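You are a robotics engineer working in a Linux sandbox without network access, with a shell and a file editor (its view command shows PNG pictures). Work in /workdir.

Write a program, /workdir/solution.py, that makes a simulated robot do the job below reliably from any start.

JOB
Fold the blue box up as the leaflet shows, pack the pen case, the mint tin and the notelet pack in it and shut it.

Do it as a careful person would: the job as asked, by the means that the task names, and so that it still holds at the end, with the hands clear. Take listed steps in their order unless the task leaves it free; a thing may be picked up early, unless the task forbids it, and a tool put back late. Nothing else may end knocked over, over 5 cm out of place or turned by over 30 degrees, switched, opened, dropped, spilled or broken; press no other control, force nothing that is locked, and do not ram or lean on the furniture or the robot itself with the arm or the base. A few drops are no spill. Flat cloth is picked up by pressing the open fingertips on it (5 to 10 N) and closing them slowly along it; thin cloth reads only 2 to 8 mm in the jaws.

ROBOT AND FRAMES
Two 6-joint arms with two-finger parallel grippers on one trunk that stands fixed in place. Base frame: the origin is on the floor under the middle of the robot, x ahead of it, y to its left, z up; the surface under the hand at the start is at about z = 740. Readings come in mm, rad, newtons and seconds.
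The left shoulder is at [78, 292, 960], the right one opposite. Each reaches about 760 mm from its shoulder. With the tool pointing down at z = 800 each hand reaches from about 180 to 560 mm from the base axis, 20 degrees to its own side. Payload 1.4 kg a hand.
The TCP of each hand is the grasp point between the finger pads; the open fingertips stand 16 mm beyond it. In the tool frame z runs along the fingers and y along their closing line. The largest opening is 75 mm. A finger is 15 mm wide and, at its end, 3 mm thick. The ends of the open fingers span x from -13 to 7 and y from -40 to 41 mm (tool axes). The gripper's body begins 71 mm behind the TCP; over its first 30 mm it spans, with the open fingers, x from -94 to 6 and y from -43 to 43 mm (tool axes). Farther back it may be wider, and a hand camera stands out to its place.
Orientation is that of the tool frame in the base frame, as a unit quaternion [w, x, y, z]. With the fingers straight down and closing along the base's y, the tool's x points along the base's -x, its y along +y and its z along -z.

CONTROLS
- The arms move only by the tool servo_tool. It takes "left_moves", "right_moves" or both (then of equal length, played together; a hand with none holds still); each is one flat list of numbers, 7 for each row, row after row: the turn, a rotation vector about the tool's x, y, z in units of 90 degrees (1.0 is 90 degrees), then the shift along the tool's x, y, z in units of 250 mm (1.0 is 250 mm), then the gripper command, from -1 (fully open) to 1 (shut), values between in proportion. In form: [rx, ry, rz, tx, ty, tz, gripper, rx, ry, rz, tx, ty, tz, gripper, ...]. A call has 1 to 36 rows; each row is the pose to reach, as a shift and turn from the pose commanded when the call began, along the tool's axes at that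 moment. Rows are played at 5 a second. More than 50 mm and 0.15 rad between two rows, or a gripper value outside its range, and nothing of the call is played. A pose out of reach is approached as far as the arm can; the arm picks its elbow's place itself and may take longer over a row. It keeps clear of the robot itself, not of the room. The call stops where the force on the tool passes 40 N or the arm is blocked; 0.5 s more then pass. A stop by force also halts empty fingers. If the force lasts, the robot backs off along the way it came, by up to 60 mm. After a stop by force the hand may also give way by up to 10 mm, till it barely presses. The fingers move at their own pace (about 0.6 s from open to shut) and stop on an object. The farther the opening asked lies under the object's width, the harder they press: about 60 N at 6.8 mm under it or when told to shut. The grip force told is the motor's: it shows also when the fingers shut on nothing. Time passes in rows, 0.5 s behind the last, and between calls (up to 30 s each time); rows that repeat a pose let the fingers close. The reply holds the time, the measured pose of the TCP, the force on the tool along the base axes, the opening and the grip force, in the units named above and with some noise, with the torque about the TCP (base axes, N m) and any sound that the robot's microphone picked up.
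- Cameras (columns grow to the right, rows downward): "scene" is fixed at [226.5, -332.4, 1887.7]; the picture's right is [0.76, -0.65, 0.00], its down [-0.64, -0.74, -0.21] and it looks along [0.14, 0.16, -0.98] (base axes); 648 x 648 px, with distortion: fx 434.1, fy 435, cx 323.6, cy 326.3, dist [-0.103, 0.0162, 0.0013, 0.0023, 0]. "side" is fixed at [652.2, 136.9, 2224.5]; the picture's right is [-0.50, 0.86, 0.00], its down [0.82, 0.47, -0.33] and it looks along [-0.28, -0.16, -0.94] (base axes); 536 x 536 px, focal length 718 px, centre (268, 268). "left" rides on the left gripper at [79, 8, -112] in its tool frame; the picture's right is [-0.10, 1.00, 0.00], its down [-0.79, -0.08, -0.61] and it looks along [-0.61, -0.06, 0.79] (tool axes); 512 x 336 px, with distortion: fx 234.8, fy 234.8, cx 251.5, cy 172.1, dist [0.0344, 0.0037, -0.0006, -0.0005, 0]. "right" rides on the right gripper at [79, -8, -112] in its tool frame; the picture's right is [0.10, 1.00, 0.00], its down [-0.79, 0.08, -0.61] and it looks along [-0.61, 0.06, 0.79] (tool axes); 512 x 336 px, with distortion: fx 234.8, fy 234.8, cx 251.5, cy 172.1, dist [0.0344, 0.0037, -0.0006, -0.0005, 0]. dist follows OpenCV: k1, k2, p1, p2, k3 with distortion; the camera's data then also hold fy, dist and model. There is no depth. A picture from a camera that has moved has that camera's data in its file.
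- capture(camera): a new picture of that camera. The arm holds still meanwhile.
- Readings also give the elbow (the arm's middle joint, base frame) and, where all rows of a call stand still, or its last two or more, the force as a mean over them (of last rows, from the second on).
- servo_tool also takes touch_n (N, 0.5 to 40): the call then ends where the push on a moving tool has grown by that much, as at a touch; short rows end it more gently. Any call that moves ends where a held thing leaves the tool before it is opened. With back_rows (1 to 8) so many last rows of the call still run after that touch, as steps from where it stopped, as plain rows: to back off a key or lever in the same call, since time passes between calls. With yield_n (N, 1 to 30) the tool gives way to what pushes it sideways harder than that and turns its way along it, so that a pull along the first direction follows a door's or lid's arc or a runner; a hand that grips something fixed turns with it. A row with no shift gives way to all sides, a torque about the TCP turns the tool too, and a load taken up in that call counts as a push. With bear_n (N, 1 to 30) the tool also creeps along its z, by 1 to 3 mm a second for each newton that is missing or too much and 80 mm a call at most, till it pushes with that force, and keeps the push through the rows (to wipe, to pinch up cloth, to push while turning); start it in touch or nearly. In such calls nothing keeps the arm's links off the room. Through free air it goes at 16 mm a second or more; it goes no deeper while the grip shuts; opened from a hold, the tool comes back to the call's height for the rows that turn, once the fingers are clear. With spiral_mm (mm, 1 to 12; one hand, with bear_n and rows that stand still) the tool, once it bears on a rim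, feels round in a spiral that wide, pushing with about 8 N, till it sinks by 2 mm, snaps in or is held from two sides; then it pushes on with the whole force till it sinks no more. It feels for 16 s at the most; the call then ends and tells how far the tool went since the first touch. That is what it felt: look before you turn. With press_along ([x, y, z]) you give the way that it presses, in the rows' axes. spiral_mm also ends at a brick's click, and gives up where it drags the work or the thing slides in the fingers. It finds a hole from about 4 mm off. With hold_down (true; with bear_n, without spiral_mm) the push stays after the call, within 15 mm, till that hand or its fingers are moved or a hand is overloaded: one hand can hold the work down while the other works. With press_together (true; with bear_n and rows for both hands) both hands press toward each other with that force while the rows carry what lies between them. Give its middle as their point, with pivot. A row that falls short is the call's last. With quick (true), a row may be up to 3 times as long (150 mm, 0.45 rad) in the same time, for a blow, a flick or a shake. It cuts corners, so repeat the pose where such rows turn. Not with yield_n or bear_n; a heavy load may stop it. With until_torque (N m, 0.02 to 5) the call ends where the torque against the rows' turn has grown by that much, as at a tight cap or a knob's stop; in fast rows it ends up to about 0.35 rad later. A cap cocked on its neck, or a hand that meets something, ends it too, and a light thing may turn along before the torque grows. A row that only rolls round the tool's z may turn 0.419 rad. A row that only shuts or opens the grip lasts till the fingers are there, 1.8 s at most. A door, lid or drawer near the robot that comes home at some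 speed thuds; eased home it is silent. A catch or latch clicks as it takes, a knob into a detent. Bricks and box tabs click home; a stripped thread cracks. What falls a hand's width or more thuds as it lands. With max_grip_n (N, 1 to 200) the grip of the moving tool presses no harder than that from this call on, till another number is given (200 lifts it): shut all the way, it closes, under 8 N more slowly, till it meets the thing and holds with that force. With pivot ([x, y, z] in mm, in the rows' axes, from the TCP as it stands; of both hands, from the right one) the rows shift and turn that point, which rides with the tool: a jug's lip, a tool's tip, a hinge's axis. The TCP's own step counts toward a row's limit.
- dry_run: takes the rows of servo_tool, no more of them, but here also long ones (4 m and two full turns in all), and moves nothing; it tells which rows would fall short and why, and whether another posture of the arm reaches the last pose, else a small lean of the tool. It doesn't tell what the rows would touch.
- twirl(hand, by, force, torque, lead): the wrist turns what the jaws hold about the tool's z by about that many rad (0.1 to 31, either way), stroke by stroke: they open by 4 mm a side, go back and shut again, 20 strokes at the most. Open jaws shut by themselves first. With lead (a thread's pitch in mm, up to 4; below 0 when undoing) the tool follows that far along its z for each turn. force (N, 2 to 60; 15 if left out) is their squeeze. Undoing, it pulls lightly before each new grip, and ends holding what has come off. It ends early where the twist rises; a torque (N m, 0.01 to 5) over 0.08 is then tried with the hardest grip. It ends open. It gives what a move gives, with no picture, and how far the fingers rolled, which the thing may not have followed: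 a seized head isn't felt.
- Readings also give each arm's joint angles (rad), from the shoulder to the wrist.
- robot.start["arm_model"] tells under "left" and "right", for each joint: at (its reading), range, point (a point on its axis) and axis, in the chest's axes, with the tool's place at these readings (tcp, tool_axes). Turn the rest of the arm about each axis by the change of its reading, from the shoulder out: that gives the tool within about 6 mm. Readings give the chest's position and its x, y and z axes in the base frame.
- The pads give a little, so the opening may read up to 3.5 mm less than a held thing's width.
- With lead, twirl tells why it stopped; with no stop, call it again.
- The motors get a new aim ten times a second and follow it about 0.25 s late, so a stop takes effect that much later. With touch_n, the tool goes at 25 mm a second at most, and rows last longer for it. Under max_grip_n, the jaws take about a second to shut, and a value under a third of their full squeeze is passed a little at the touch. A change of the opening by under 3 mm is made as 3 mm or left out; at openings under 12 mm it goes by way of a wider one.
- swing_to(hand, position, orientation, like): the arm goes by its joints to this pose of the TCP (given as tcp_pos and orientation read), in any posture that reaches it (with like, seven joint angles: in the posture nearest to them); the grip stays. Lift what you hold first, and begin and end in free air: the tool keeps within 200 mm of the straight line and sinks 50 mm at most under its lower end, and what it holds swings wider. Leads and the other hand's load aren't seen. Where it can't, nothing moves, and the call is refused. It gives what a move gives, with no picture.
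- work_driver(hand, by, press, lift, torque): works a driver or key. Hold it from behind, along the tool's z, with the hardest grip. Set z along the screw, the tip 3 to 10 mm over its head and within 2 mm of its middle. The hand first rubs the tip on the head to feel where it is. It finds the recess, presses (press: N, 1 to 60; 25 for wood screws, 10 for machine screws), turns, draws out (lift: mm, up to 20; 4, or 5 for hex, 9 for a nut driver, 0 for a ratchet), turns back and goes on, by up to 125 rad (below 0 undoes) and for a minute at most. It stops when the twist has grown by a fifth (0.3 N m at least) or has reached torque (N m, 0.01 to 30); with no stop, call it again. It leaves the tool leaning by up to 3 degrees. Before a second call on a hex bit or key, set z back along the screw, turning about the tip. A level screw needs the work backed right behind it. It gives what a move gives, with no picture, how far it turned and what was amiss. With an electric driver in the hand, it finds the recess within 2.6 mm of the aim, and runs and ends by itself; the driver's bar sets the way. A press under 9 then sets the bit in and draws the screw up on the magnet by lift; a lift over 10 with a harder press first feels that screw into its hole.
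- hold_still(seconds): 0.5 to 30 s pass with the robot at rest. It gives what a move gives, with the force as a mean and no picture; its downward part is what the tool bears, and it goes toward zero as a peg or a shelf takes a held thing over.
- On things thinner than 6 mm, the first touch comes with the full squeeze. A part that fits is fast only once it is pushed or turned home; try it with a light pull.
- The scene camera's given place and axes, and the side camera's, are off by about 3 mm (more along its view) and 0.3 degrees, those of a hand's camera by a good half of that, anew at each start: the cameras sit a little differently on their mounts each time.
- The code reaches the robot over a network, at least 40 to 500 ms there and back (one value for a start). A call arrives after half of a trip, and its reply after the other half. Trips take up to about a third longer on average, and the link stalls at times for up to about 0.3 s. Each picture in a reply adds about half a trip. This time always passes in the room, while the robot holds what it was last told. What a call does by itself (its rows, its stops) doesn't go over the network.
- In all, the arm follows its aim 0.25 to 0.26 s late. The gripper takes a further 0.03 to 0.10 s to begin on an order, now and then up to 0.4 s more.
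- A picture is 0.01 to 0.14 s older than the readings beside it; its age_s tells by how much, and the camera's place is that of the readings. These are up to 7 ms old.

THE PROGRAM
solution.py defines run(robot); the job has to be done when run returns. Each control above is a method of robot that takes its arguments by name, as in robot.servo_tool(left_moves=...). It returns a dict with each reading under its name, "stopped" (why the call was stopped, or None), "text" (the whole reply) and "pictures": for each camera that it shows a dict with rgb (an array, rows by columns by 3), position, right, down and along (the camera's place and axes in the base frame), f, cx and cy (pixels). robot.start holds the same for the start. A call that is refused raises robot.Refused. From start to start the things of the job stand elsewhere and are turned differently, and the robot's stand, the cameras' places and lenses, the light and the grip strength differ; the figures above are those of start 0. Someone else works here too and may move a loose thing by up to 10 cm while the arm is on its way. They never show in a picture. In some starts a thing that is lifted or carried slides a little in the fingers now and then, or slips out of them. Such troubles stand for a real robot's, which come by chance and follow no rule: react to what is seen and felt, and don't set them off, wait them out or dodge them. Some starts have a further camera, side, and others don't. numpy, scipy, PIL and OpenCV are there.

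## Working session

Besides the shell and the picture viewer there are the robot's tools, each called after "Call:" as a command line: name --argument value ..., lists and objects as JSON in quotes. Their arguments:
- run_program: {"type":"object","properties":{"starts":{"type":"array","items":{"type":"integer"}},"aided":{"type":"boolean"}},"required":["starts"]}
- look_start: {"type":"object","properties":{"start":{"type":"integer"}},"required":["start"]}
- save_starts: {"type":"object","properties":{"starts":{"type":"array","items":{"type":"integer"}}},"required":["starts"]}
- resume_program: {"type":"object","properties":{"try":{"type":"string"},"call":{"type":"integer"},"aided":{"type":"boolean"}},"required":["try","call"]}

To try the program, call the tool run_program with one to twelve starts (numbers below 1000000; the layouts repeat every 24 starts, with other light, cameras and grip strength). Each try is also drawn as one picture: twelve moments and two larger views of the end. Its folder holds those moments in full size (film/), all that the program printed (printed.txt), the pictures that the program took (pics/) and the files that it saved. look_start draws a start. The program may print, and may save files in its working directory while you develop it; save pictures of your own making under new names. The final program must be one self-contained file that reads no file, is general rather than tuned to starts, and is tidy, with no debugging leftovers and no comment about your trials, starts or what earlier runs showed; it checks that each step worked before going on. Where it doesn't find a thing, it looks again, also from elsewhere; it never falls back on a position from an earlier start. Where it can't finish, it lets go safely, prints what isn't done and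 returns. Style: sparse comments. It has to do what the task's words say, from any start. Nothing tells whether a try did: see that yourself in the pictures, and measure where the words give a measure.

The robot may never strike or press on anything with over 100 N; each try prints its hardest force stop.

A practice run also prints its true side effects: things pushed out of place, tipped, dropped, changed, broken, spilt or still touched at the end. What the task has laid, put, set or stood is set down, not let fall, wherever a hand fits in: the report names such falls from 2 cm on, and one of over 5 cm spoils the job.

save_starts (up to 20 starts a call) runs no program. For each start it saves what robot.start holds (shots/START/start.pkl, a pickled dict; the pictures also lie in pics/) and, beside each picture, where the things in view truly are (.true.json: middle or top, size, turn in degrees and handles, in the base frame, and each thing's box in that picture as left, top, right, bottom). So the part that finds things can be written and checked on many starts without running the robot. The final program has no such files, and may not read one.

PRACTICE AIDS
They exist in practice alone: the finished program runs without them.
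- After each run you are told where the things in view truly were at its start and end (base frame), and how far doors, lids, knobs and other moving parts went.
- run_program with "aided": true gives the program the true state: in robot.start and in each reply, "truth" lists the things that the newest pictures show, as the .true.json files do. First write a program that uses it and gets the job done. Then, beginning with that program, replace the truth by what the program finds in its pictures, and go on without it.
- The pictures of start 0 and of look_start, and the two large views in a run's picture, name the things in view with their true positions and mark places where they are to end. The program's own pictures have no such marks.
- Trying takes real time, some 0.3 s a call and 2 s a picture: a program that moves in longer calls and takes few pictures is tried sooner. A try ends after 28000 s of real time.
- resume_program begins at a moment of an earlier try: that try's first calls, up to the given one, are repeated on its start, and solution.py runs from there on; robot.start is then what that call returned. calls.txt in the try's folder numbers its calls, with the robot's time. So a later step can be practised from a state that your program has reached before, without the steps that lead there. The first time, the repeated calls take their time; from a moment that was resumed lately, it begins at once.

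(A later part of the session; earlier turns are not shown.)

View /workdir/v/a.png

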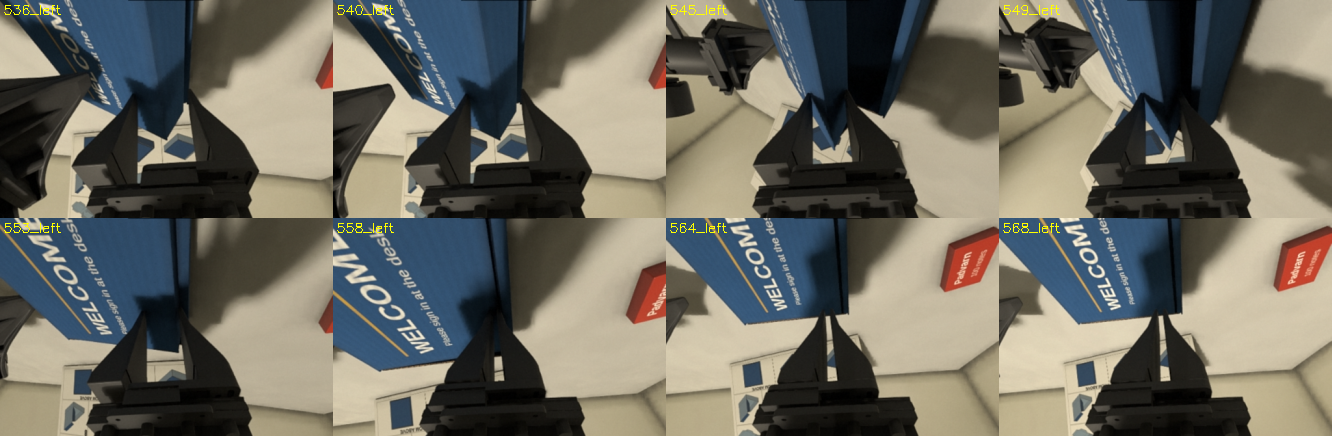

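```bash
cd /workdir && ls && cat core.py
```

```text
aid.py
b.sh
cal.pkl
cal.py
cal2.py
core.py
dev.py
e1.py
e10.py
e11.py
e12.py
e13.py
e14.py
e15.py
e16.py
e17.py
e18.py
e19.py
e2.py
e20.py
e21.py
e22.py
e23.py
e24.py
e25.py
e26.py
e27.py
e28.py
e29.py
e3.py
e30.py
e4.py
e5.py
e6.py
e7.py
e8.py
e9.py
fing.py
fit2.py
fitcol.py
flat.py
geo.py
kid.py
kin0.py
l.sh
l0.py
lib0.py
mock.py
mos.py
ov.py
pics
q1.py
rig1.py
runs
s1.py
s2.py
shots
solution.py
stack.npy
stack.py
start0
tab.py
v
from collections import namedtuple

import cv2
import numpy as np
from scipy.ndimage import map_coordinates
from scipy.optimize import least_squares
from scipy.spatial import cKDTree

rad, deg, norm = np.radians, np.degrees, np.linalg.norm
X, Y, Z = np.eye(3)


class Failed(Exception):
    pass


def unit(v):
    return np.asarray(v, float) / norm(v)


def rotation(vector):
    return cv2.Rodrigues(np.asarray(vector, float))[0]


def turn(axis, degrees):
    return rotation(unit(axis) * rad(degrees))


def rotvec(R):
    v = np.array([R[2, 1] - R[1, 2], R[0, 2] - R[2, 0], R[1, 0] - R[0, 1]]) / 2
    if np.trace(R) < -0.9:
        return cv2.Rodrigues(np.ascontiguousarray(R))[0].ravel()
    return v * np.arctan2(norm(v), (np.trace(R) - 1) / 2) / max(norm(v), 1e-12)


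# ---------------------------------------------------------------- arms

SIGN = {'left': 1, 'right': -1}
OTHER = {'left': 'right', 'right': 'left'}
LOW = np.array([-2.583, -1.536, 0.49, -1.536, 0.035, -2.059])
HIGH = np.array([3.019, 2.059, 3.054, 1.536, 3.107, 2.059])
UPPER, FORE, BEND, WRIST = 264.0, 252.24, 0.24017, 74.0
TOOL = np.array([44.0, 0, 166.3])
TIP = np.array([0, 0, 16.0])
STIFFNESS = np.array([80, 80, 80, 12, 10, 10]) * 1000.0


def forward(hand, q):
    """TCP, tool axes, and a point and the axis of each joint."""
    s = SIGN[hand]
    heading = rotation(-s * q[0] * Z)
    across = heading[:, 1]
    base = np.array([60, 300.0 * s, 960])
    shoulder = base + 20 * heading[:, 0]
    elbow = shoulder + UPPER * heading @ rotation(q[1] * Y) @ Z
    wrist = elbow + FORE * heading @ rotation((q[1] + q[2] - BEND) * Y) @ Z
    link = heading @ rotation((q[1] + q[2] + q[3]) * Y)
    centre = wrist + WRIST * link[:, 2]
    R = link @ rotation(-s * (q[4] - np.pi / 2) * X) @ rotation(-s * q[5] * Z)
    points = np.array([base, shoulder, elbow, wrist, centre, centre])
    axes = np.array([-s * Z, across, across, across, -s * link[:, 0], -s * R[:, 2]])
    return centre + R @ TOOL, R, points, axes


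def inverse(hand, p, R):
    s = SIGN[hand]
    w = p - R @ TOOL - [60, 300.0 * s, 960]
    heading = np.arctan2(w[1], w[0])
    M = rotation(-heading * Z) @ R
    pitch = np.arctan2(M[0, 2], M[2, 2]) % (2 * np.pi)
    N = rotation(-pitch * Y) @ M
    r, z = np.hypot(w[0], w[1]) - 20 - WRIST * np.sin(pitch), w[2] - WRIST * np.cos(pitch)
    elbow = np.arccos(np.clip((r * r + z * z - UPPER ** 2 - FORE ** 2) / (2 * UPPER * FORE), -1, 1))
    lift = np.arctan2(r, z) - np.arctan2(FORE * np.sin(elbow), UPPER + FORE * np.cos(elbow))
    return np.array([-s * heading, lift, elbow + BEND, pitch - lift - elbow - BEND,
                     np.pi / 2 - s * np.arctan2(-N[1, 2], N[2, 2]), -s * np.arctan2(-N[0, 1], N[0, 0])])


class Aim(namedtuple('Aim', 'point R width at force', defaults=(TIP, np.zeros(3)))):
    """The tool's point `at` is to lie at `point` and push there with `force`."""

    def joints(self, hand):
        return inverse(hand, self.point - self.R @ self.at, self.R)

    def margin(self, hand):
        q = self.joints(hand)
        return min((q - LOW).min(), (HIGH - q).min())

    def toward(self, other, t):
        mixed = [a + (np.asarray(b) - a) * t for a, b in zip(self, other)]
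        return Aim(*mixed)._replace(R=self.R @ rotation(rotvec(self.R.T @ other.R) * t))

    def but(self, shift=0, **changes):
        return self._replace(point=self.point + shift, **changes)


class Arms:
    def __init__(self, robot):
        self.robot, self.reply = robot, robot.start
        self.offset = {hand: np.zeros(6) for hand in SIGN}
        self.sent, self.aim = {}, {}
        for hand in SIGN:
            self.adopt(hand, self.width(hand))

    def joints(self, hand):
        return np.delete(self.reply[hand + '_joint angles'], 2)

    def width(self, hand):
        return self.reply[hand + '_gripper_width']

    def pose(self, hand):
        return forward(hand, self.joints(hand) + self.offset[hand])[:2]

    def place(self, hand, at=TIP):
        p, R = self.pose(hand)
        return p + R @ at

    def adopt(self, hand, width):
        self.sent[hand] = forward(hand, self.joints(hand))[:2]
        self.aim[hand] = Aim(self.place(hand), self.pose(hand)[1], width)

    def command(self, hand, aim):
        q = aim.joints(hand)
        points, axes = forward(hand, q)[2:]
        give = np.cross(axes, aim.point - points) @ aim.force / STIFFNESS
        return forward(hand, q + give - self.offset[hand])[:2]

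    def rows(self, paths, step, swing):
        rows, now = [], {hand: self.aim[hand] for hand in paths}
        for k in range(max(map(len, paths.values()))):
            goal = {hand: path[min(k, len(path) - 1)] for hand, path in paths.items()}
            count = 1
            for hand, b in goal.items():
                a = now[hand]
                poses = [self.command(hand, a.toward(b, t)) for t in np.linspace(0, 1, 5)]
                for (p0, R0), (p1, R1) in zip(poses, poses[1:]):
                    count = max(count, norm(p1 - p0) * 4 / 45, norm(rotvec(R0.T @ R1)) * 4 / 0.135)
                count = max(count, norm(b.point - a.point - a.R @ (b.at - a.at)) / step,
                            deg(norm(rotvec(a.R.T @ b.R))) / swing)
            count = int(np.ceil(count))
            rows += [{hand: now[hand].toward(goal[hand], i / count) for hand in paths} for i in range(1, count + 1)]
            now = goal
        return rows

    def move(self, paths, step=45, swing=8, rest=0, **options):
        """Play {hand: [Aim, ...]}; tell whether all of it was played."""
        rows = self.rows(paths, step, swing)
        rows += rows[-1:] * rest
        if min(aim.margin(hand) for row in rows for hand, aim in row.items()) < -0.05:
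            raise Failed('a pose is out of reach')
        for first in range(0, len(rows), 36):
            moves = {}
            for hand in paths:
                (p0, R0), flat = self.sent[hand], []
                for row in rows[first:first + 36]:
                    self.aim[hand] = row[hand]
                    p, R = self.sent[hand] = self.command(hand, row[hand])
                    grip = np.clip(1 - row[hand].width / 37.5, -1, 1)
                    flat += [*rotvec(R0.T @ R) / (np.pi / 2), *R0.T @ (p - p0) / 250, grip]
                moves[hand + '_moves'] = [float(value) for value in flat]
            self.reply = self.robot.servo_tool(**moves, **options)
            if self.reply['stopped'] or 'out of reach' in self.reply['text']:
                for hand in SIGN if self.reply['stopped'] else paths:
                    self.adopt(hand, self.aim[hand].width)
                return False
        return True

    def go(self, hand, *aims, **options):
        return self.move({hand: aims}, **options)

    def wanted(self, hand):
        """The push that would bring the soft arm to where it is aimed."""
        aim = Aim(*self.aim[hand])
        points, axes = forward(hand, aim.joints(hand))[2:]
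        levers = np.cross(axes, aim.point - points)
        softness = levers.T @ (levers / STIFFNESS[:, None])
        return aim.force + np.linalg.solve(softness, aim.point - self.place(hand, aim.at))

    def route(self, hand, a, b):
        """A straight way for the fingertips, the wrist turning as its joints allow."""
        qa, qb = a.joints(hand), b.joints(hand)
        count = int(np.abs(qb - qa).max() / 0.5) + 1
        return [a.toward(b, t)._replace(R=forward(hand, qa + (qb - qa) * t)[1]) for t in np.arange(1, count) / count] + [b]

    def travel(self, hand, aim, **options):
        return self.go(hand, *self.route(hand, Aim(*self.aim[hand]), aim), **options)


def tool(camera_side, lean=0):
    """Fingers down, the camera toward `camera_side`, the wrist leaning to that side."""
    x = unit(camera_side)
    return np.array([x, np.cross(-Z, x), -Z]).T @ turn(Y, -lean)
```

```bash
cd /workdir && cat aid.py s1.py s2.py b.sh l.sh
```

```text
import pickle, builtins, os, glob
np.set_printoptions(precision=1,suppress=True,linewidth=200)
OFFS={0:{'left':rad([-0.5,0.71,-0.53,0.61,-0.22,0.14]),'right':rad([0.12,-0.21,0.88,-1.27,0.1,0.73])},
9:{'left':rad([0.11,0.35,-0.15,0.54,1.48,1.72]),'right':rad([0.03,1.61,-2.16,2.61,0.68,-2.75])}}
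def log(*a):
    with open('log.txt','a') as f: builtins.print(*[round(float(x),1) if isinstance(x,(float,np.floating)) else x for x in a],file=f)
BASEPIV={'back wall':(0,91.6),'front wall':(0,-91.6),'left side':(-96.5,0),'right side':(96.5,0)}
SHORT=lambda n:''.join(w[0] for w in n.split()[2:]).upper()
STATES={}
class Spy:
    """wraps robot: numbers calls, logs notable text"""
    def __init__(s,robot,n=0): s.r=robot; s.n=n; s.start=robot.start; s.Refused=robot.Refused
    def __getattr__(s,k):
        def f(**kw):
            r=getattr(s.r,k)(**kw); s.n+=1
            if k=='servo_tool':
                x=[l for l in r['text'].split('\n') if l and not l.startswith(('time','left_','right_','chest')) and 'joints allow' not in l and 'stops so far' not in l]
                if x: log('  !!',s.n,[l[:150] for l in x])
            return r
        return f
class Dev(Arms):
    def __init__(s,robot,start=0,resume=None,n0=0):
        if resume:
            s.__dict__.update(pickle.loads(pickle.load(open('/workdir/runs/%s/states.pkl'%resume[0],'rb'))[resume[1]])); s.robot=Spy(robot,resume[1])
            if 'p' in vars(robot): robot.p=dict(s.sent)
        else:
            r=Spy(robot,n0)
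            if 'left_force' not in r.start: r.start=r.hold_still(seconds=0.5)
            Arms.__init__(s,r); s.offset=OFFS[start]; s.T={t['name']:t for t in robot.start['truth']}; s.fit(s.T); s.ang={}
    def mark(s,tag=''):
        d={k:v for k,v in s.__dict__.items() if k!='robot'}; d['reply']={k:v for k,v in s.reply.items() if k!='pictures'}; d['aim']={h:tuple(a) for h,a in s.aim.items()}
        STATES[s.robot.n]=pickle.dumps(d); pickle.dump(STATES,open('states.pkl','wb'))
    def move(s,*a,**k):
        s.aim={h:Aim(*v) for h,v in s.aim.items()}; return Arms.move(s,*a,**k)
    def fit(s,T):
        if 'blue box' not in T or ('p' in vars(s.robot.r) and hasattr(s,'o')): return
        A=[(0,0)];B=[T['blue box']['centre'][:2]]
        for n,p in BASEPIV.items():
            if 'blue box '+n in T: A.append(p);B.append(T['blue box '+n]['pivot'][:2])
        A=np.array(A);B=np.array(B);a=A-A.mean(0);b=B-B.mean(0); y=rad(T['blue box']['yaw'])
        th=np.arctan2((a[:,0]*b[:,1]-a[:,1]*b[:,0]).sum()+3300*np.sin(y),(a*b).sum()+3300*np.cos(y)); s.B=rotation(th*Z)
        s.o=np.r_[B.mean(0)-s.B[:2,:2]@A.mean(0),740]
    def see(s,*cams,tag=''):
        T={}
        for c in cams:
            for t in s.robot.capture(camera=c)['truth']: T[t['name']]=t
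        s.T.update(T); s.fit(T); new={SHORT(n):t['now'] for n,t in T.items() if 'now' in t}
        log('   SEE',s.robot.n,tag,s.o[:2],deg(np.arctan2(s.B[1,0],s.B[0,0])),'tilt',T.get('blue box',{}).get('tilt'),' '.join('%s=%.0f'%(k,v) for k,v in sorted(new.items()) if abs(v-s.ang.get(k,0))>0.9))
        s.ang.update({k:v for k,v in new.items() if abs(v-s.ang.get(k,0))>0.9}); s.mark()
    def at(s,p,R,w,at=TIP,force=np.zeros(3)): return Aim(s.o+s.B@np.asarray(p,float),s.B@R,w,np.asarray(at,float),s.B@force)
    def rep(s,h,tag=''):
        a=Aim(*s.aim[h]); p=s.place(h,a.at)
        log(s.robot.n,tag,h[0],'at',s.B.T@(p-s.o),'lag',s.B.T@(p-a.point),'rot',s.B.T@deg(rotvec(s.pose(h)[1]@a.R.T)),'F',s.B.T@s.reply[h+'_force'],'M',np.round(s.B.T@s.reply[h+'_torque']*1000).astype(int),'w',s.width(h),s.reply[h+'_gripper_force'])
    def park(s,h): s.travel(h,Aim(np.array([270,400.*SIGN[h],960]),tool(-X),70))
FINGER = np.array([(x, s * y, z) for z in range(16, -56, -2) for s in (-1, 1)
                   for y in [np.interp(-z, [-16, -3, 12, 22, 35, 55], [3, 5.5, 9, 14, 20, 30])]
                   for x in (6.3, np.interp(-z, [-16, -6, 7, 17, 36, 50], [-5, -13, -24, -35, -60, -90]))])
def raise_flap(g,h,hinge,out,L,cam,lean,phi=32,grip=11,P=28,d=19):
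    axis=np.cross(out,Z); R0=tool(cam,lean); sy=np.sign(R0[:,1]@out)
    def A(f,w,dz=0,F=0,cmd=None):
        return g.at(hinge-out*d+Z*(1.5+dz),turn(axis,f)@R0,w if cmd is None else cmd,[6,-sy*w/2,16],-F*Z)
    w0=min(L+d+8,75)
    g.travel(h,A(-2,w0,70))
    for k in range(6):
        g.go(h,A(-2,w0,8),step=25,max_grip_n=grip)
        g.go(h,A(-2,w0,-1),A(-2,w0,0,P),step=6)
        g.go(h,A(-2,L+d,0,P,0),rest=2); g.rep(h,'shut'); w=g.width(h)
        g.go(h,A(phi,w-3,0,P*0.8,0),swing=4); g.reply=g.robot.hold_still(seconds=2); g.rep(h,'tilted'); g.see(h)
        if 1<g.width(h)<8: return True
        if g.width(h)>20: grip=25; d=6; P=20; w0=66
        a=g.aim[h]; a=a.but(force=0*Z); a=a._replace(point=g.place(h,a.at)*[1,1,0]+Z*746)
        g.go(h,a,a.but(width=min(75,max(50,g.width(h)+16))),rest=2); g.see(h)
def crease(g,h,hinge,out,cam,lean,t,wait=8):
    axis=np.cross(out,Z); R0=tool(cam,lean)
    def C(t,w,r=14,F=0): return g.at(hinge+turn(axis,t)@out*r,turn(axis,t-90)@R0,w,[6,0,16],-F*Z)
    g.go(h,C(120,0,5),rest=10); g.go(h,C(85,0,5),C(85,30,6),C(85,30,6),C(85,30),C(85,0),rest=3,max_grip_n=200)
    g.go(h,C(t,0,F=4),swing=5); g.robot.hold_still(seconds=wait); g.rep(h,t); g.see(h)
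    g.go(h,C(88,0),C(88,30),rest=2); g.go(h,C(88,30,80)); g.see(h)
def hold(g,h,p,R,P):
    g.travel(h,g.at(np.r_[p,80],R,0,[6,0,16])); g.go(h,g.at(np.r_[p,10],R,0,[6,0,16]),step=30)
    g.go(h,g.at(np.r_[p,1],R,0,[6,0,16]),g.at(np.r_[p,3],R,0,[6,0,16],-P*Z),step=6)
def unhold(g,h):
    a=Aim(*g.aim[h]).but(force=0*Z); g.go(h,a,a.but(10*Z),a.but(85*Z))
def ear(g,h,s,e,R,top,side=85,wait=8):
    body=(FINGER-TIP)@R.T; body=body[body[:,2]<16]
    def A(t,z=31,gap=0):
        c,n=np.cos(rad(t)),np.sin(rad(t)); d=np.array([-s*n,e*c,0]); N=np.array([s*c,e*n,0])
        return g.at(np.array([s*(96.5+40*np.cos(rad(side))),e*88.3,z])+d*33+N*(1.5+gap-(body@N).min()),R,0)
    g.go(h,A(-12,85,6)); g.go(h,A(-12,31,6),*[A(t) for t in np.linspace(0,top,10)],step=15)
    g.robot.hold_still(seconds=wait); g.rep(h,('ear',s,e)); g.see(h)
    g.go(h,A(120),A(100),A(80),A(80,85),step=20); g.see(h)

def ear2(g,h,s,e,t0,top=149,wait=8):
    def A(t,w,z=24):
        c,n=np.cos(rad(t)),np.sin(rad(t)); d=np.array([-s*n,e*c,0])
        return g.at(np.array([s*97.5,e*88.3,z])+d*(36+6*flip),tool(d*flip,12),w,[6,0,16])
    m={}
    for flip in(1,-1): m[flip]=min(A(t,0).margin(h) for t in np.linspace(t0,top,12))
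    flip=max(m,key=m.get); log('ear',s,e,np.array(list(m.values()))*57)
    g.travel(h,A(t0,30,85),max_grip_n=30); g.go(h,A(t0,30),A(t0,0),step=20,rest=2); g.rep(h,'ear pinch')
    g.go(h,*[A(t,0) for t in np.linspace(t0,top,8)])
    g.robot.hold_still(seconds=wait); g.rep(h,('ear',s,e)); g.see(h)
    b=0.66*top-13; g.go(h,*[A(t,0) for t in np.linspace(top,b,4)],A(b,24),rest=2); g.go(h,A(b,24,90)); g.see(h)
class Frame(namedtuple('Frame', 'origin R')):
    def point(self, p): return self.origin + np.asarray(p, float) @ self.R.T
    def aim(self, p, R, width, at=TIP, force=np.zeros(3)):
        return Aim(self.point(p), self.R @ R, width, np.asarray(at, float), self.R @ force)
    def hinged(self, pivot, axis, degrees):
        T = turn(axis, degrees)
        return Frame(self.point(pivot - T @ pivot), self.R @ T)
def lidframe(f,bw,l): return f.hinged([0,91.6,1.5],X,bw).hinged([0,139.6,1.5],X,l)
def grab(f,w=0,z=14,F=np.zeros(3)): return f.aim([20,-88.2,z],tool(X,15),w,[6,0,16],F)
def flapaim(f,bw,l,a,w,r=18,lean=15):
    return lidframe(f,bw,l).hinged([0,312.7,1.5],X,a-90).aim([0,312.7,1.5+r],tool(X,lean),w,[6,0,16])
def wingaim(f,bw,l,s,a,w,back=0,lean=0):
    R=np.array([-s*X,np.cross(-Y,-s*X),-Y]).T@turn(Y,-lean)
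    return lidframe(f,bw,l).hinged([s*92.1,0,1.5],-s*Y,a).aim(np.array([s*110,278,1.5])-back*R[:,2],R,w,[6,0,16])
def F(x,y,yaw,z=740,pitch=0): return Frame(np.array([x,y,z]),turn(Z,yaw)).hinged([0,-93,0],X,pitch)
def fork(f,bw,l,fl,a,b,u=10,force=np.zeros(3),lean=15,more=0,back=0):
    L=lidframe(Frame(np.zeros(3),np.eye(3)),bw,l); P=L.point([u,312.7-a,0]); Q=L.hinged([0,312.7,1.5],X,fl).point([u,312.7+b,0])
    d=P-Q; w=norm(d)+more; R=turn(X,deg(np.arctan2(d[2],d[1])))@tool(X,lean)
    return f.aim(P-back*R[:,2],R,w,[6,-w/2,16],force)
BULK = np.array([(79, 0, -112, 32), (-44, 0, -166, 48), (-44, 0, -120, 46), (-60, 0, -36, 25), (0, 0, 0, 20)]
                + [(x, y, -85, 22) for x in (-90, 0) for y in (-43, 43)])
def shelf_gap(aim):
    c = aim.point + (BULK[:, :3] - aim.at) @ aim.R.T
    d = np.c_[c[:, 0] - 160, abs(c[:, 1]) - 435, abs(c[:, 2] - 841) - 21]
    return (norm(np.maximum(d, 0), axis=1) - BULK[:, 3]).min()
#!/bin/bash
cat core.py aid.py s1.py s2.py $1 > solution.py && python3 mock.py ${2:-0}
#!/bin/bash
d=$(ls -d /workdir/runs/* | tail -1); echo $d; cat $d/log.txt
```

```bash
cd /workdir && for f in e12 e19 e21 e22 e23 e24 e26 e29 e30; do echo "#### $f"; cat $f.py; done
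```

```text
#### e12
def run(robot):
    g=Dev(robot,resume=('021_start0',216))
    hold(g,'left',[0,-125],tool(-Y+0.5*X,25),15)
    ear2(g,'right',1,1,2,88,3); ear2(g,'right',1,1,48)
    unhold(g,'left'); hold(g,'right',[0,125],tool(Y,30),15)
    ear2(g,'left',-1,-1,70); ear2(g,'left',1,-1,2)
    unhold(g,'right'); g.park('right'); h='left'
    hinge=np.array([0,-143,1.5])
    raise_flap(g,h,hinge,-Y,50,X,15,d=16); g.see('side')
#### e19
def run(robot):
    g=Dev(robot,resume=('022_start0',266)); h='left'; R0=tool(X,15); sy=np.sign(R0[1,1])
    def A(f,w,v=-122,dz=0,F=0,cmd=None): return g.at([10,v,3+dz],turn(-X,f)@R0,w if cmd is None else cmd,[6,sy*w/2,16],-F*Z)
    g.go(h,A(-2,75,-126,dz=8),step=25,max_grip_n=11)
    g.go(h,A(-2,75,-126,dz=-1),A(-2,75,-126,F=27),step=6)
    g.go(h,A(-2,66,-126,F=27,cmd=0),rest=2); g.rep(h,'shut'); w=g.width(h)
    g.go(h,A(33,w-6,-126,F=24,cmd=0),swing=4); g.reply=g.robot.hold_still(seconds=6); g.rep(h,'tilted'); g.see(h); w=g.width(h)
    g.go(h,A(33,w,-126,F=12,cmd=0),A(30,75,-126,F=12),A(30,75,-126),A(10,75,-140,25)); g.see(h)
    hold(g,'right',[0,55],tool(Y,35),22); g.see(h)
    def B(v,z,t,w,F=np.zeros(3),cmd=None): return g.at([20,v,z],turn(X,t)@R0,w if cmd is None else cmd,[6,-sy*w/2,16],F)
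    g.go(h,B(-205,30,50,40),B(-205,5,50,40)); g.rep(h); g.see(h)
    def S(t,r,tilt,w,f,cmd=None):
        c,s=np.cos(rad(t)),np.sin(rad(t)); return B(-91.6-r*c-1.5*s,1.5+r*s-1.5*c,tilt,w,f*np.array([0,s,c]),cmd)
    g.go(h,B(-180,5,50,40),step=8); g.rep(h); g.see('right')
    g.go(h,S(15,66,50,40,2),step=8); g.rep(h); g.see('right')
    g.go(h,S(38,64,50,40,3),step=8); g.rep(h); g.see('right')
    g.go(h,S(65,64,25,40,3),S(90,62,0,40,4),step=8); g.rep(h); g.see('right')
    g.go(h,S(90,62,0,3,4,0),rest=2,max_grip_n=200); g.rep(h); g.see('right')
    g.go(h,B(-91,63,-15,3,Y-15*Z,0)); g.rep(h); g.see('right')
    unhold(g,'right'); g.park('right'); g.see(h)
    for t in(25,40,55,65):
        g.go(h,B(-93+13*np.sin(rad(t)),49.5+14*np.cos(rad(t)),-t,3,-25*Z,0),swing=4); g.rep(h,t); g.see(h)
    g.robot.hold_still(seconds=4); g.see(h,'side')
#### e21
def run(robot):
    g=Dev(robot,resume=('030_start0',321)); h='left'; R0=tool(X,15); sy=np.sign(R0[1,1])
    def B(v,z,t,w,F=np.zeros(3),cmd=None): return g.at([20,v,z],turn(X,t)@R0,w if cmd is None else cmd,[6,-sy*w/2,16],F)
    g.go(h,B(-93,38,65,75,4*Y),B(-93,38,65,42,4*Y),step=6)
    for z,t,w,f,fy in((38,56,42,2,5),(38,40,38,5,5),(38,22,35,8,4),(36,0,30,8,4),(24,0,30,8,4),(14,0,30,6,4)):
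        g.go(h,B(-93,z,t,w,fy*Y-f*Z),step=6); g.rep(h,(z,t,w)); g.see('right')
    g.go(h,B(-93,14,0,10,2*Y-3*Z,0),rest=2,max_grip_n=22); g.rep(h,'shut'); g.see('right')
    g.go(h,B(-93,14,0,10,-3*Z,0),rest=2,max_grip_n=200); g.rep(h,'shut'); g.see('right')
    g.go(h,B(-93,14,0,10),B(-103,14,0,30),rest=2); g.go(h,B(-103,100,0,30)); g.see('right',h)
#### e22
def run(robot):
    g=Dev(robot,resume=('031_start0',338)); h='left'; R0=tool(X,15); sy=np.sign(R0[1,1])
    def B(v,z,t,w,F=np.zeros(3),cmd=None): return g.at([20,v,z],turn(X,t)@R0,w if cmd is None else cmd,[6,-sy*w/2,16],F)
    g.go(h,B(-93,14,0,26,2*Y-5*Z),B(-93,5,0,28,2*Y-10*Z),step=5,rest=1); g.rep(h); g.see('right')
    g.go(h,B(-93,5,0,12,-10*Z,0),rest=3); g.rep(h); g.see('right')
    for t,f in((-8,5),(0,-5),(6,-8),(-8,0),(0,-8),(0,10),(-15,10)):
        g.go(h,B(-93,6,t,10,-f*Z,0),rest=1); g.rep(h,(t,f)); g.see('right')
    g.go(h,B(-93,6,0,10,-3*Z,0),B(-93,6,0,12),rest=2); g.rep(h); g.see('right')
    g.go(h,B(-103,14,0,30),rest=2); g.go(h,B(-103,100,0,30)); g.see('right',h)
#### e23
def F(x,y,yaw,z=740,pitch=0): return Frame(np.array([x,y,z]),turn(Z,yaw)).hinged([0,-93,0],X,pitch)
def run(robot):
    g=Dev(robot,resume=('032_start0',362)); h='left'
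    unhold(g,'right'); g.park('right'); g.see(h)
    P=lambda z,F=0:g.at([0,-88+0.15*F,z],tool(-Y,0),0,TIP,-F*Z)
    g.travel(h,P(75)); g.go(h,P(54)); g.rep(h)
    for f in(8,16,24,32):
        g.go(h,P(51,f),step=5); g.rep(h,f); g.see(h)
    g.go(h,P(51),P(80)); g.see(h)
    f=Frame(g.o,g.B); g.travel(h,grab(f,34,80)); g.go(h,grab(f,34),grab(f),rest=2,step=20)
    c=(410,40,175); f=F(*c)
    g.go(h,grab(f),step=20); g.see(h); g.go(h,grab(F(*c,pitch=15)),swing=3); g.rep(h); g.see('right','side')
    def S(f,bw,l,t,v=305): 
        R=F(*c).R@turn(-X,t)@tool(X,10); return Aim(lidframe(f,bw,l).point([0,v,0]),R,75,np.array([6,np.sign(R[2,1])*-37.5,16]))
    g.travel('right',S(F(*c,pitch=5),0,0,50,385).but(90*Z)); g.go('right',S(F(*c,pitch=5),0,0,50,385).but(width=0),S(F(*c,pitch=5),0,0,50).but(width=0),step=25); g.see('right','side')
    g.move({'left':[grab(f,F=-4*Z)],'right':[S(f,15,0,50).but(width=0)]},swing=3); g.see('right')
    for bw,l,t in((35,5,50),(60,10,45),(80,14,45),(90,16,45)):
        g.go('right',S(f,bw,l,t).but(width=0,at=TIP),step=25); g.rep('right'); g.see('side')
    g.robot.hold_still(seconds=6)
    g.go('right',*[S(f,bw,l,45).but(width=0,at=TIP) for bw,l in((70,8),(50,0),(40,0))],S(f,40,0,45,390).but(width=0,at=TIP),step=25); g.see('right','side')
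    f=F(420,130,145); g.go(h,grab(f),step=20,swing=4); g.go(h,grab(f,F=-6*Z)); g.see(h,'right','side')
    bw,l=g.ang.get('BW',50),g.ang.get('L',0); f=Frame(g.o,g.B)
    if 'p' in vars(robot): bw=50; f=F(420,130,145)
    for s in(1,-1):
        W=lambda a,w,b=0:wingaim(f,bw,l,s,a,w,b)
        g.travel('right',W(0,36,100),max_grip_n=30); g.go('right',W(0,36),W(0,0),rest=2,step=25); g.rep('right'); g.see('right')
        g.go('right',*[W(a,0) for a in np.linspace(0,125,7)]); g.robot.hold_still(seconds=6); g.rep('right'); g.see('right')
        g.go('right',W(100,0),W(72,0),W(72,24),rest=2); g.go('right',W(72,24,100),step=25); g.see('right')
#### e24
def F(x,y,yaw,z=740,pitch=0): return Frame(np.array([x,y,z]),turn(Z,yaw)).hinged([0,-93,0],X,pitch)
def run(robot):
    g=Dev(robot,resume=('033_start0',384)); h='left'
    c=(410,40,175); f=F(*c)
    def S(f,bw,l,t,v=305): 
        R=F(*c).R@turn(-X,t)@tool(X,10); return Aim(lidframe(f,bw,l).point([0,v,0]),R,75,np.array([6,np.sign(R[2,1])*-37.5,16]))
    g.travel('right',S(F(*c,pitch=8),0,0,50,410).but(90*Z)); g.go('right',S(F(*c,pitch=8),0,0,50,410),S(F(*c,pitch=10),0,0,50),step=25); g.see('right','side')
    g.move({'left':[grab(f,F=-4*Z)],'right':[S(f,15,0,50)]},swing=3); g.see('right')
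    for bw,l,t in((35,5,50),(60,10,45),(80,10,40),(90,10,35)):
        g.go('right',S(f,bw,l,t),step=25); g.rep('right'); g.see('side')
    g.robot.hold_still(seconds=6)
    g.go('right',*[S(f,bw,l,45) for bw,l in((70,8),(50,0),(40,0))],S(f,40,0,45,390),step=25); g.see('right','side')
    f=F(420,130,145); g.go(h,grab(f),step=20,swing=4); g.go(h,grab(f,F=-6*Z)); g.see(h,'right','side','scene')
    bw,l=g.ang.get('BW',50),g.ang.get('L',0); f=Frame(g.o,g.B)
    if not 40<bw<60: bw=50
    if 'p' in vars(robot): bw=50; f=F(420,130,145)
    for s in(1,-1):
        W=lambda a,w,b=0:wingaim(f,bw,l,s,a,w,b)
        g.travel('right',W(0,36,100),max_grip_n=30); g.go('right',W(0,36),W(0,0),rest=2,step=25); g.rep('right'); g.see('right')
        g.go('right',*[W(a,0) for a in np.linspace(0,125,7)]); g.robot.hold_still(seconds=6); g.rep('right'); g.see('right')
        g.go('right',W(100,0),W(72,0),W(72,24),rest=2); g.go('right',W(72,24,100),step=25); g.see('right')
#### e26
def F(x,y,yaw,z=740,pitch=0): return Frame(np.array([x,y,z]),turn(Z,yaw)).hinged([0,-93,0],X,pitch)
def run(robot):
    g=Dev(robot,resume=('034_start0',398)); h='left'; mock='p' in vars(robot)
    c=(410,40,175); f=F(*c)
    def S(f,bw,l,t,v=305): 
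        R=F(*c).R@turn(-X,t)@tool(X,10); return Aim(lidframe(f,bw,l).point([0,v,0]),R,75,np.array([6,np.sign(R[2,1])*-37.5,16]))
    g.go('right',S(f,90,28,25),step=15); g.rep('right'); g.robot.hold_still(seconds=8); g.see('right','side','scene')
    g.go('right',*[S(f,bw,l,40) for bw,l in((90,5),(70,0),(48,0))],S(f,48,0,40,385),step=25); g.see('right','side','scene')
    f=F(440,120,148); g.go(h,grab(f),step=20,swing=4); g.go(h,grab(f,F=-6*Z)); g.see(h,'right','side','scene')
    bw,l=g.ang.get('BW',50),g.ang.get('L',0)
    if not 40<bw<60: bw=50
    if not mock: f=Frame(g.o,g.B)
    for s in(1,-1):
        W=lambda a,w,b=0:wingaim(f,bw,l,s,a,w,b,-8)
        g.travel('right',W(0,40,92),max_grip_n=30); g.go('right',W(0,40),W(0,0),rest=2,step=25); g.rep('right'); g.see('right')
        g.go('right',*[W(a,0) for a in np.linspace(0,125,7)]); g.robot.hold_still(seconds=6); g.rep('right'); g.see('right')
        g.go('right',W(100,0),W(72,0),W(72,24),rest=2); g.go('right',W(72,24,92),step=25); g.see('right')
    f=F(400,10,178); g.move({h:[grab(f)],'right':[wingaim(f,bw,l,-1,40,44,100,8)]},step=20,swing=4); g.go(h,grab(f,F=-6*Z)); g.see(h)
    if not mock: f=Frame(g.o,g.B)
    g.travel('right',flapaim(f,bw,l,0,50,65)); g.go('right',flapaim(f,bw,l,0,50,12),flapaim(f,bw,l,0,0,12),rest=2,step=25); g.rep('right'); g.see('right')
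    g.go('right',*[flapaim(f,b,l,a,0,12) for b,l,a in((50,l,50),(45,0,90),(36,-4,120))],step=20); g.robot.hold_still(seconds=6); g.rep('right'); g.see('right','side')
    g.go('right',flapaim(f,45,0,90,0,12),flapaim(f,bw,l,70,0,12),flapaim(f,bw,l,70,24,12),rest=2,step=20); g.go('right',flapaim(f,bw,l,70,24,52)); g.see('right','side')
    g.go('right',flapaim(f,bw,l,30,24,60),flapaim(f,bw,l,-10,24,70)); g.see('right','side','scene')
#### e29
def run(robot):
    g=Dev(robot,resume=('036_start0',413)); h='left'; mock='p' in vars(robot)
    f=F(450,125,147); g.go(h,grab(f,F=-6*Z)); g.see(h)
    bw,l=42,7
    if not mock: f=Frame(g.o,g.B)
    for s in(1,-1):
        W=lambda a,w,b=0:wingaim(f,bw,l,s,a,w,0,-18).but(lidframe(f,bw,l).R@Y*b)
        g.travel('right',W(0,40,88),max_grip_n=30); g.go('right',W(0,40),W(0,0),rest=2,step=25); g.rep('right'); g.see('right')
        g.go('right',*[W(a,0) for a in np.linspace(0,153,7)]); g.robot.hold_still(seconds=8); g.rep('right'); g.see('right')
        g.go('right',W(120,0),W(88,0),W(88,24),rest=2); g.go('right',W(88,24,88),step=25); g.see('right')
    f=F(400,10,178); g.move({h:[grab(f)],'right':[wingaim(f,bw,l,-1,40,44,95,8)]},step=20,swing=4); g.go(h,grab(f,F=-6*Z)); g.see(h)
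    if not mock: f=Frame(g.o,g.B)
    g.travel('right',flapaim(f,bw,l,0,50,65)); g.go('right',flapaim(f,bw,l,0,50,12),flapaim(f,bw,l,0,0,12),rest=2,step=25); g.rep('right'); g.see('right')
    g.go('right',*[flapaim(f,b,l,a,0,12) for b,l,a in((45,l,50),(30,-2,100),(18,-7,151))],step=20); g.robot.hold_still(seconds=8); g.rep('right'); g.see('right','side')
    g.go('right',flapaim(f,25,0,110,0,12),flapaim(f,30,3,87,0,12),flapaim(f,30,3,87,24,12),rest=2,step=20); g.go('right',flapaim(f,30,3,87,24,58)); g.see('right','side')
    g.go('right',flapaim(f,30,3,30,24,70),flapaim(f,30,3,0,24,70)); g.see('right','side','scene')
#### e30
def run(robot):
    g=Dev(robot,resume=('039_start0',451)); h='left'; r='right'; mock='p' in vars(robot)
    f=Frame(g.o,g.B)
    def S(f,bw,l,t,v=297,w=75,p=0,u=10):
        L=lidframe(f,bw,l); return Aim(L.point([u,v,0]),f.R@turn(-X,t)@tool(X,15),w,np.array([6,-w/2,16]),L.R@Z*p)
    g.go(r,S(f,30,7,35,365,0),S(f,10,4,45,345,0),S(f,12,4,60,305,0),S(f,38,7,58,297,0),step=25)
    f=F(400,0,178)
    g.move({h:[grab(f,F=-4*Z)],r:[S(f,60,10,55,290,0)]},step=20); g.see(h)
    f=Frame(g.o,g.B) if not mock else f
    g.go(r,S(f,80,12,50,280,0,1),S(f,90,15,45,270,0,2),S(f,90,32,45,260,0,2),step=20); g.rep(r); g.see(r,'side')
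    f=Frame(g.o,g.B) if not mock else f
    def B(v,z,t,w,F=np.zeros(3)): return f.aim([15,v,z],turn(X,t)@tool(X,15),w,[6,w/2,16],F)
    g.go(h,B(-93,14,0,10),B(-93,14,0,18,Y),B(-93,14,0,18,Y),B(-93,40,10,20,Y),B(-93,42,50,20,Y),step=10); g.rep(h); g.see(r,h,'side')
    for l in(45,60):
        g.go(r,S(f,90,l,40,260-(l-30)/4,0,2),step=12); g.rep(r,l); g.see(r,h,'side')
    f=Frame(g.o,g.B) if not mock else f
    g.go(h,B(-135,50,50,30),B(-150,120,40,70),fork(f,90,52,50,25,36,u=-20),fork(f,90,66,60,25,32,u=-20,force=-2*Z),step=15); g.rep(h); g.see(r,h,'side')
    g.go(r,S(f,90,45,40,250,0)); g.see(r,h,'side')
    f=Frame(g.o,g.B) if not mock else f
    K=lambda v,z,F=0:f.aim([-20,v,z],turn(-X,45)@tool(X,15),0,[6,0,16],-F*Y)
    g.go(r,K(125,110),K(115,30),K(96,30,1),step=20); g.rep(r)
    g.move({h:[fork(f,90,68,108,25,27,u=-20,force=4*Y)],r:[K(95,30,3)]},step=5,swing=4,rest=2); g.rep(h); g.rep(r); g.see(r,h,'side')
    g.go(h,fork(f,90,82,105,25,27,u=-20,force=4*Y-3*Z),step=5); g.rep(h); g.see(r,h,'side')
    g.move({h:[fork(f,90,83,60,25,10,u=-20,force=-4*Z)],r:[K(95,30,1)]},step=5,swing=4); g.rep(h); g.see(r,h,'side')
    g.go(h,fork(f,90,90,0,15,-10,u=-20,force=-12*Z),step=5); g.rep(h); g.robot.hold_still(seconds=8); g.see(r,h,'side')
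    g.go(h,fork(f,90,90,0,15,-10,u=-20),fork(f,90,90,0,15,-10,u=-20,back=80),step=15); g.go(r,K(130,60)); g.see(r,h,'side'); g.robot.hold_still(seconds=20); g.see(r,h,'side')
```

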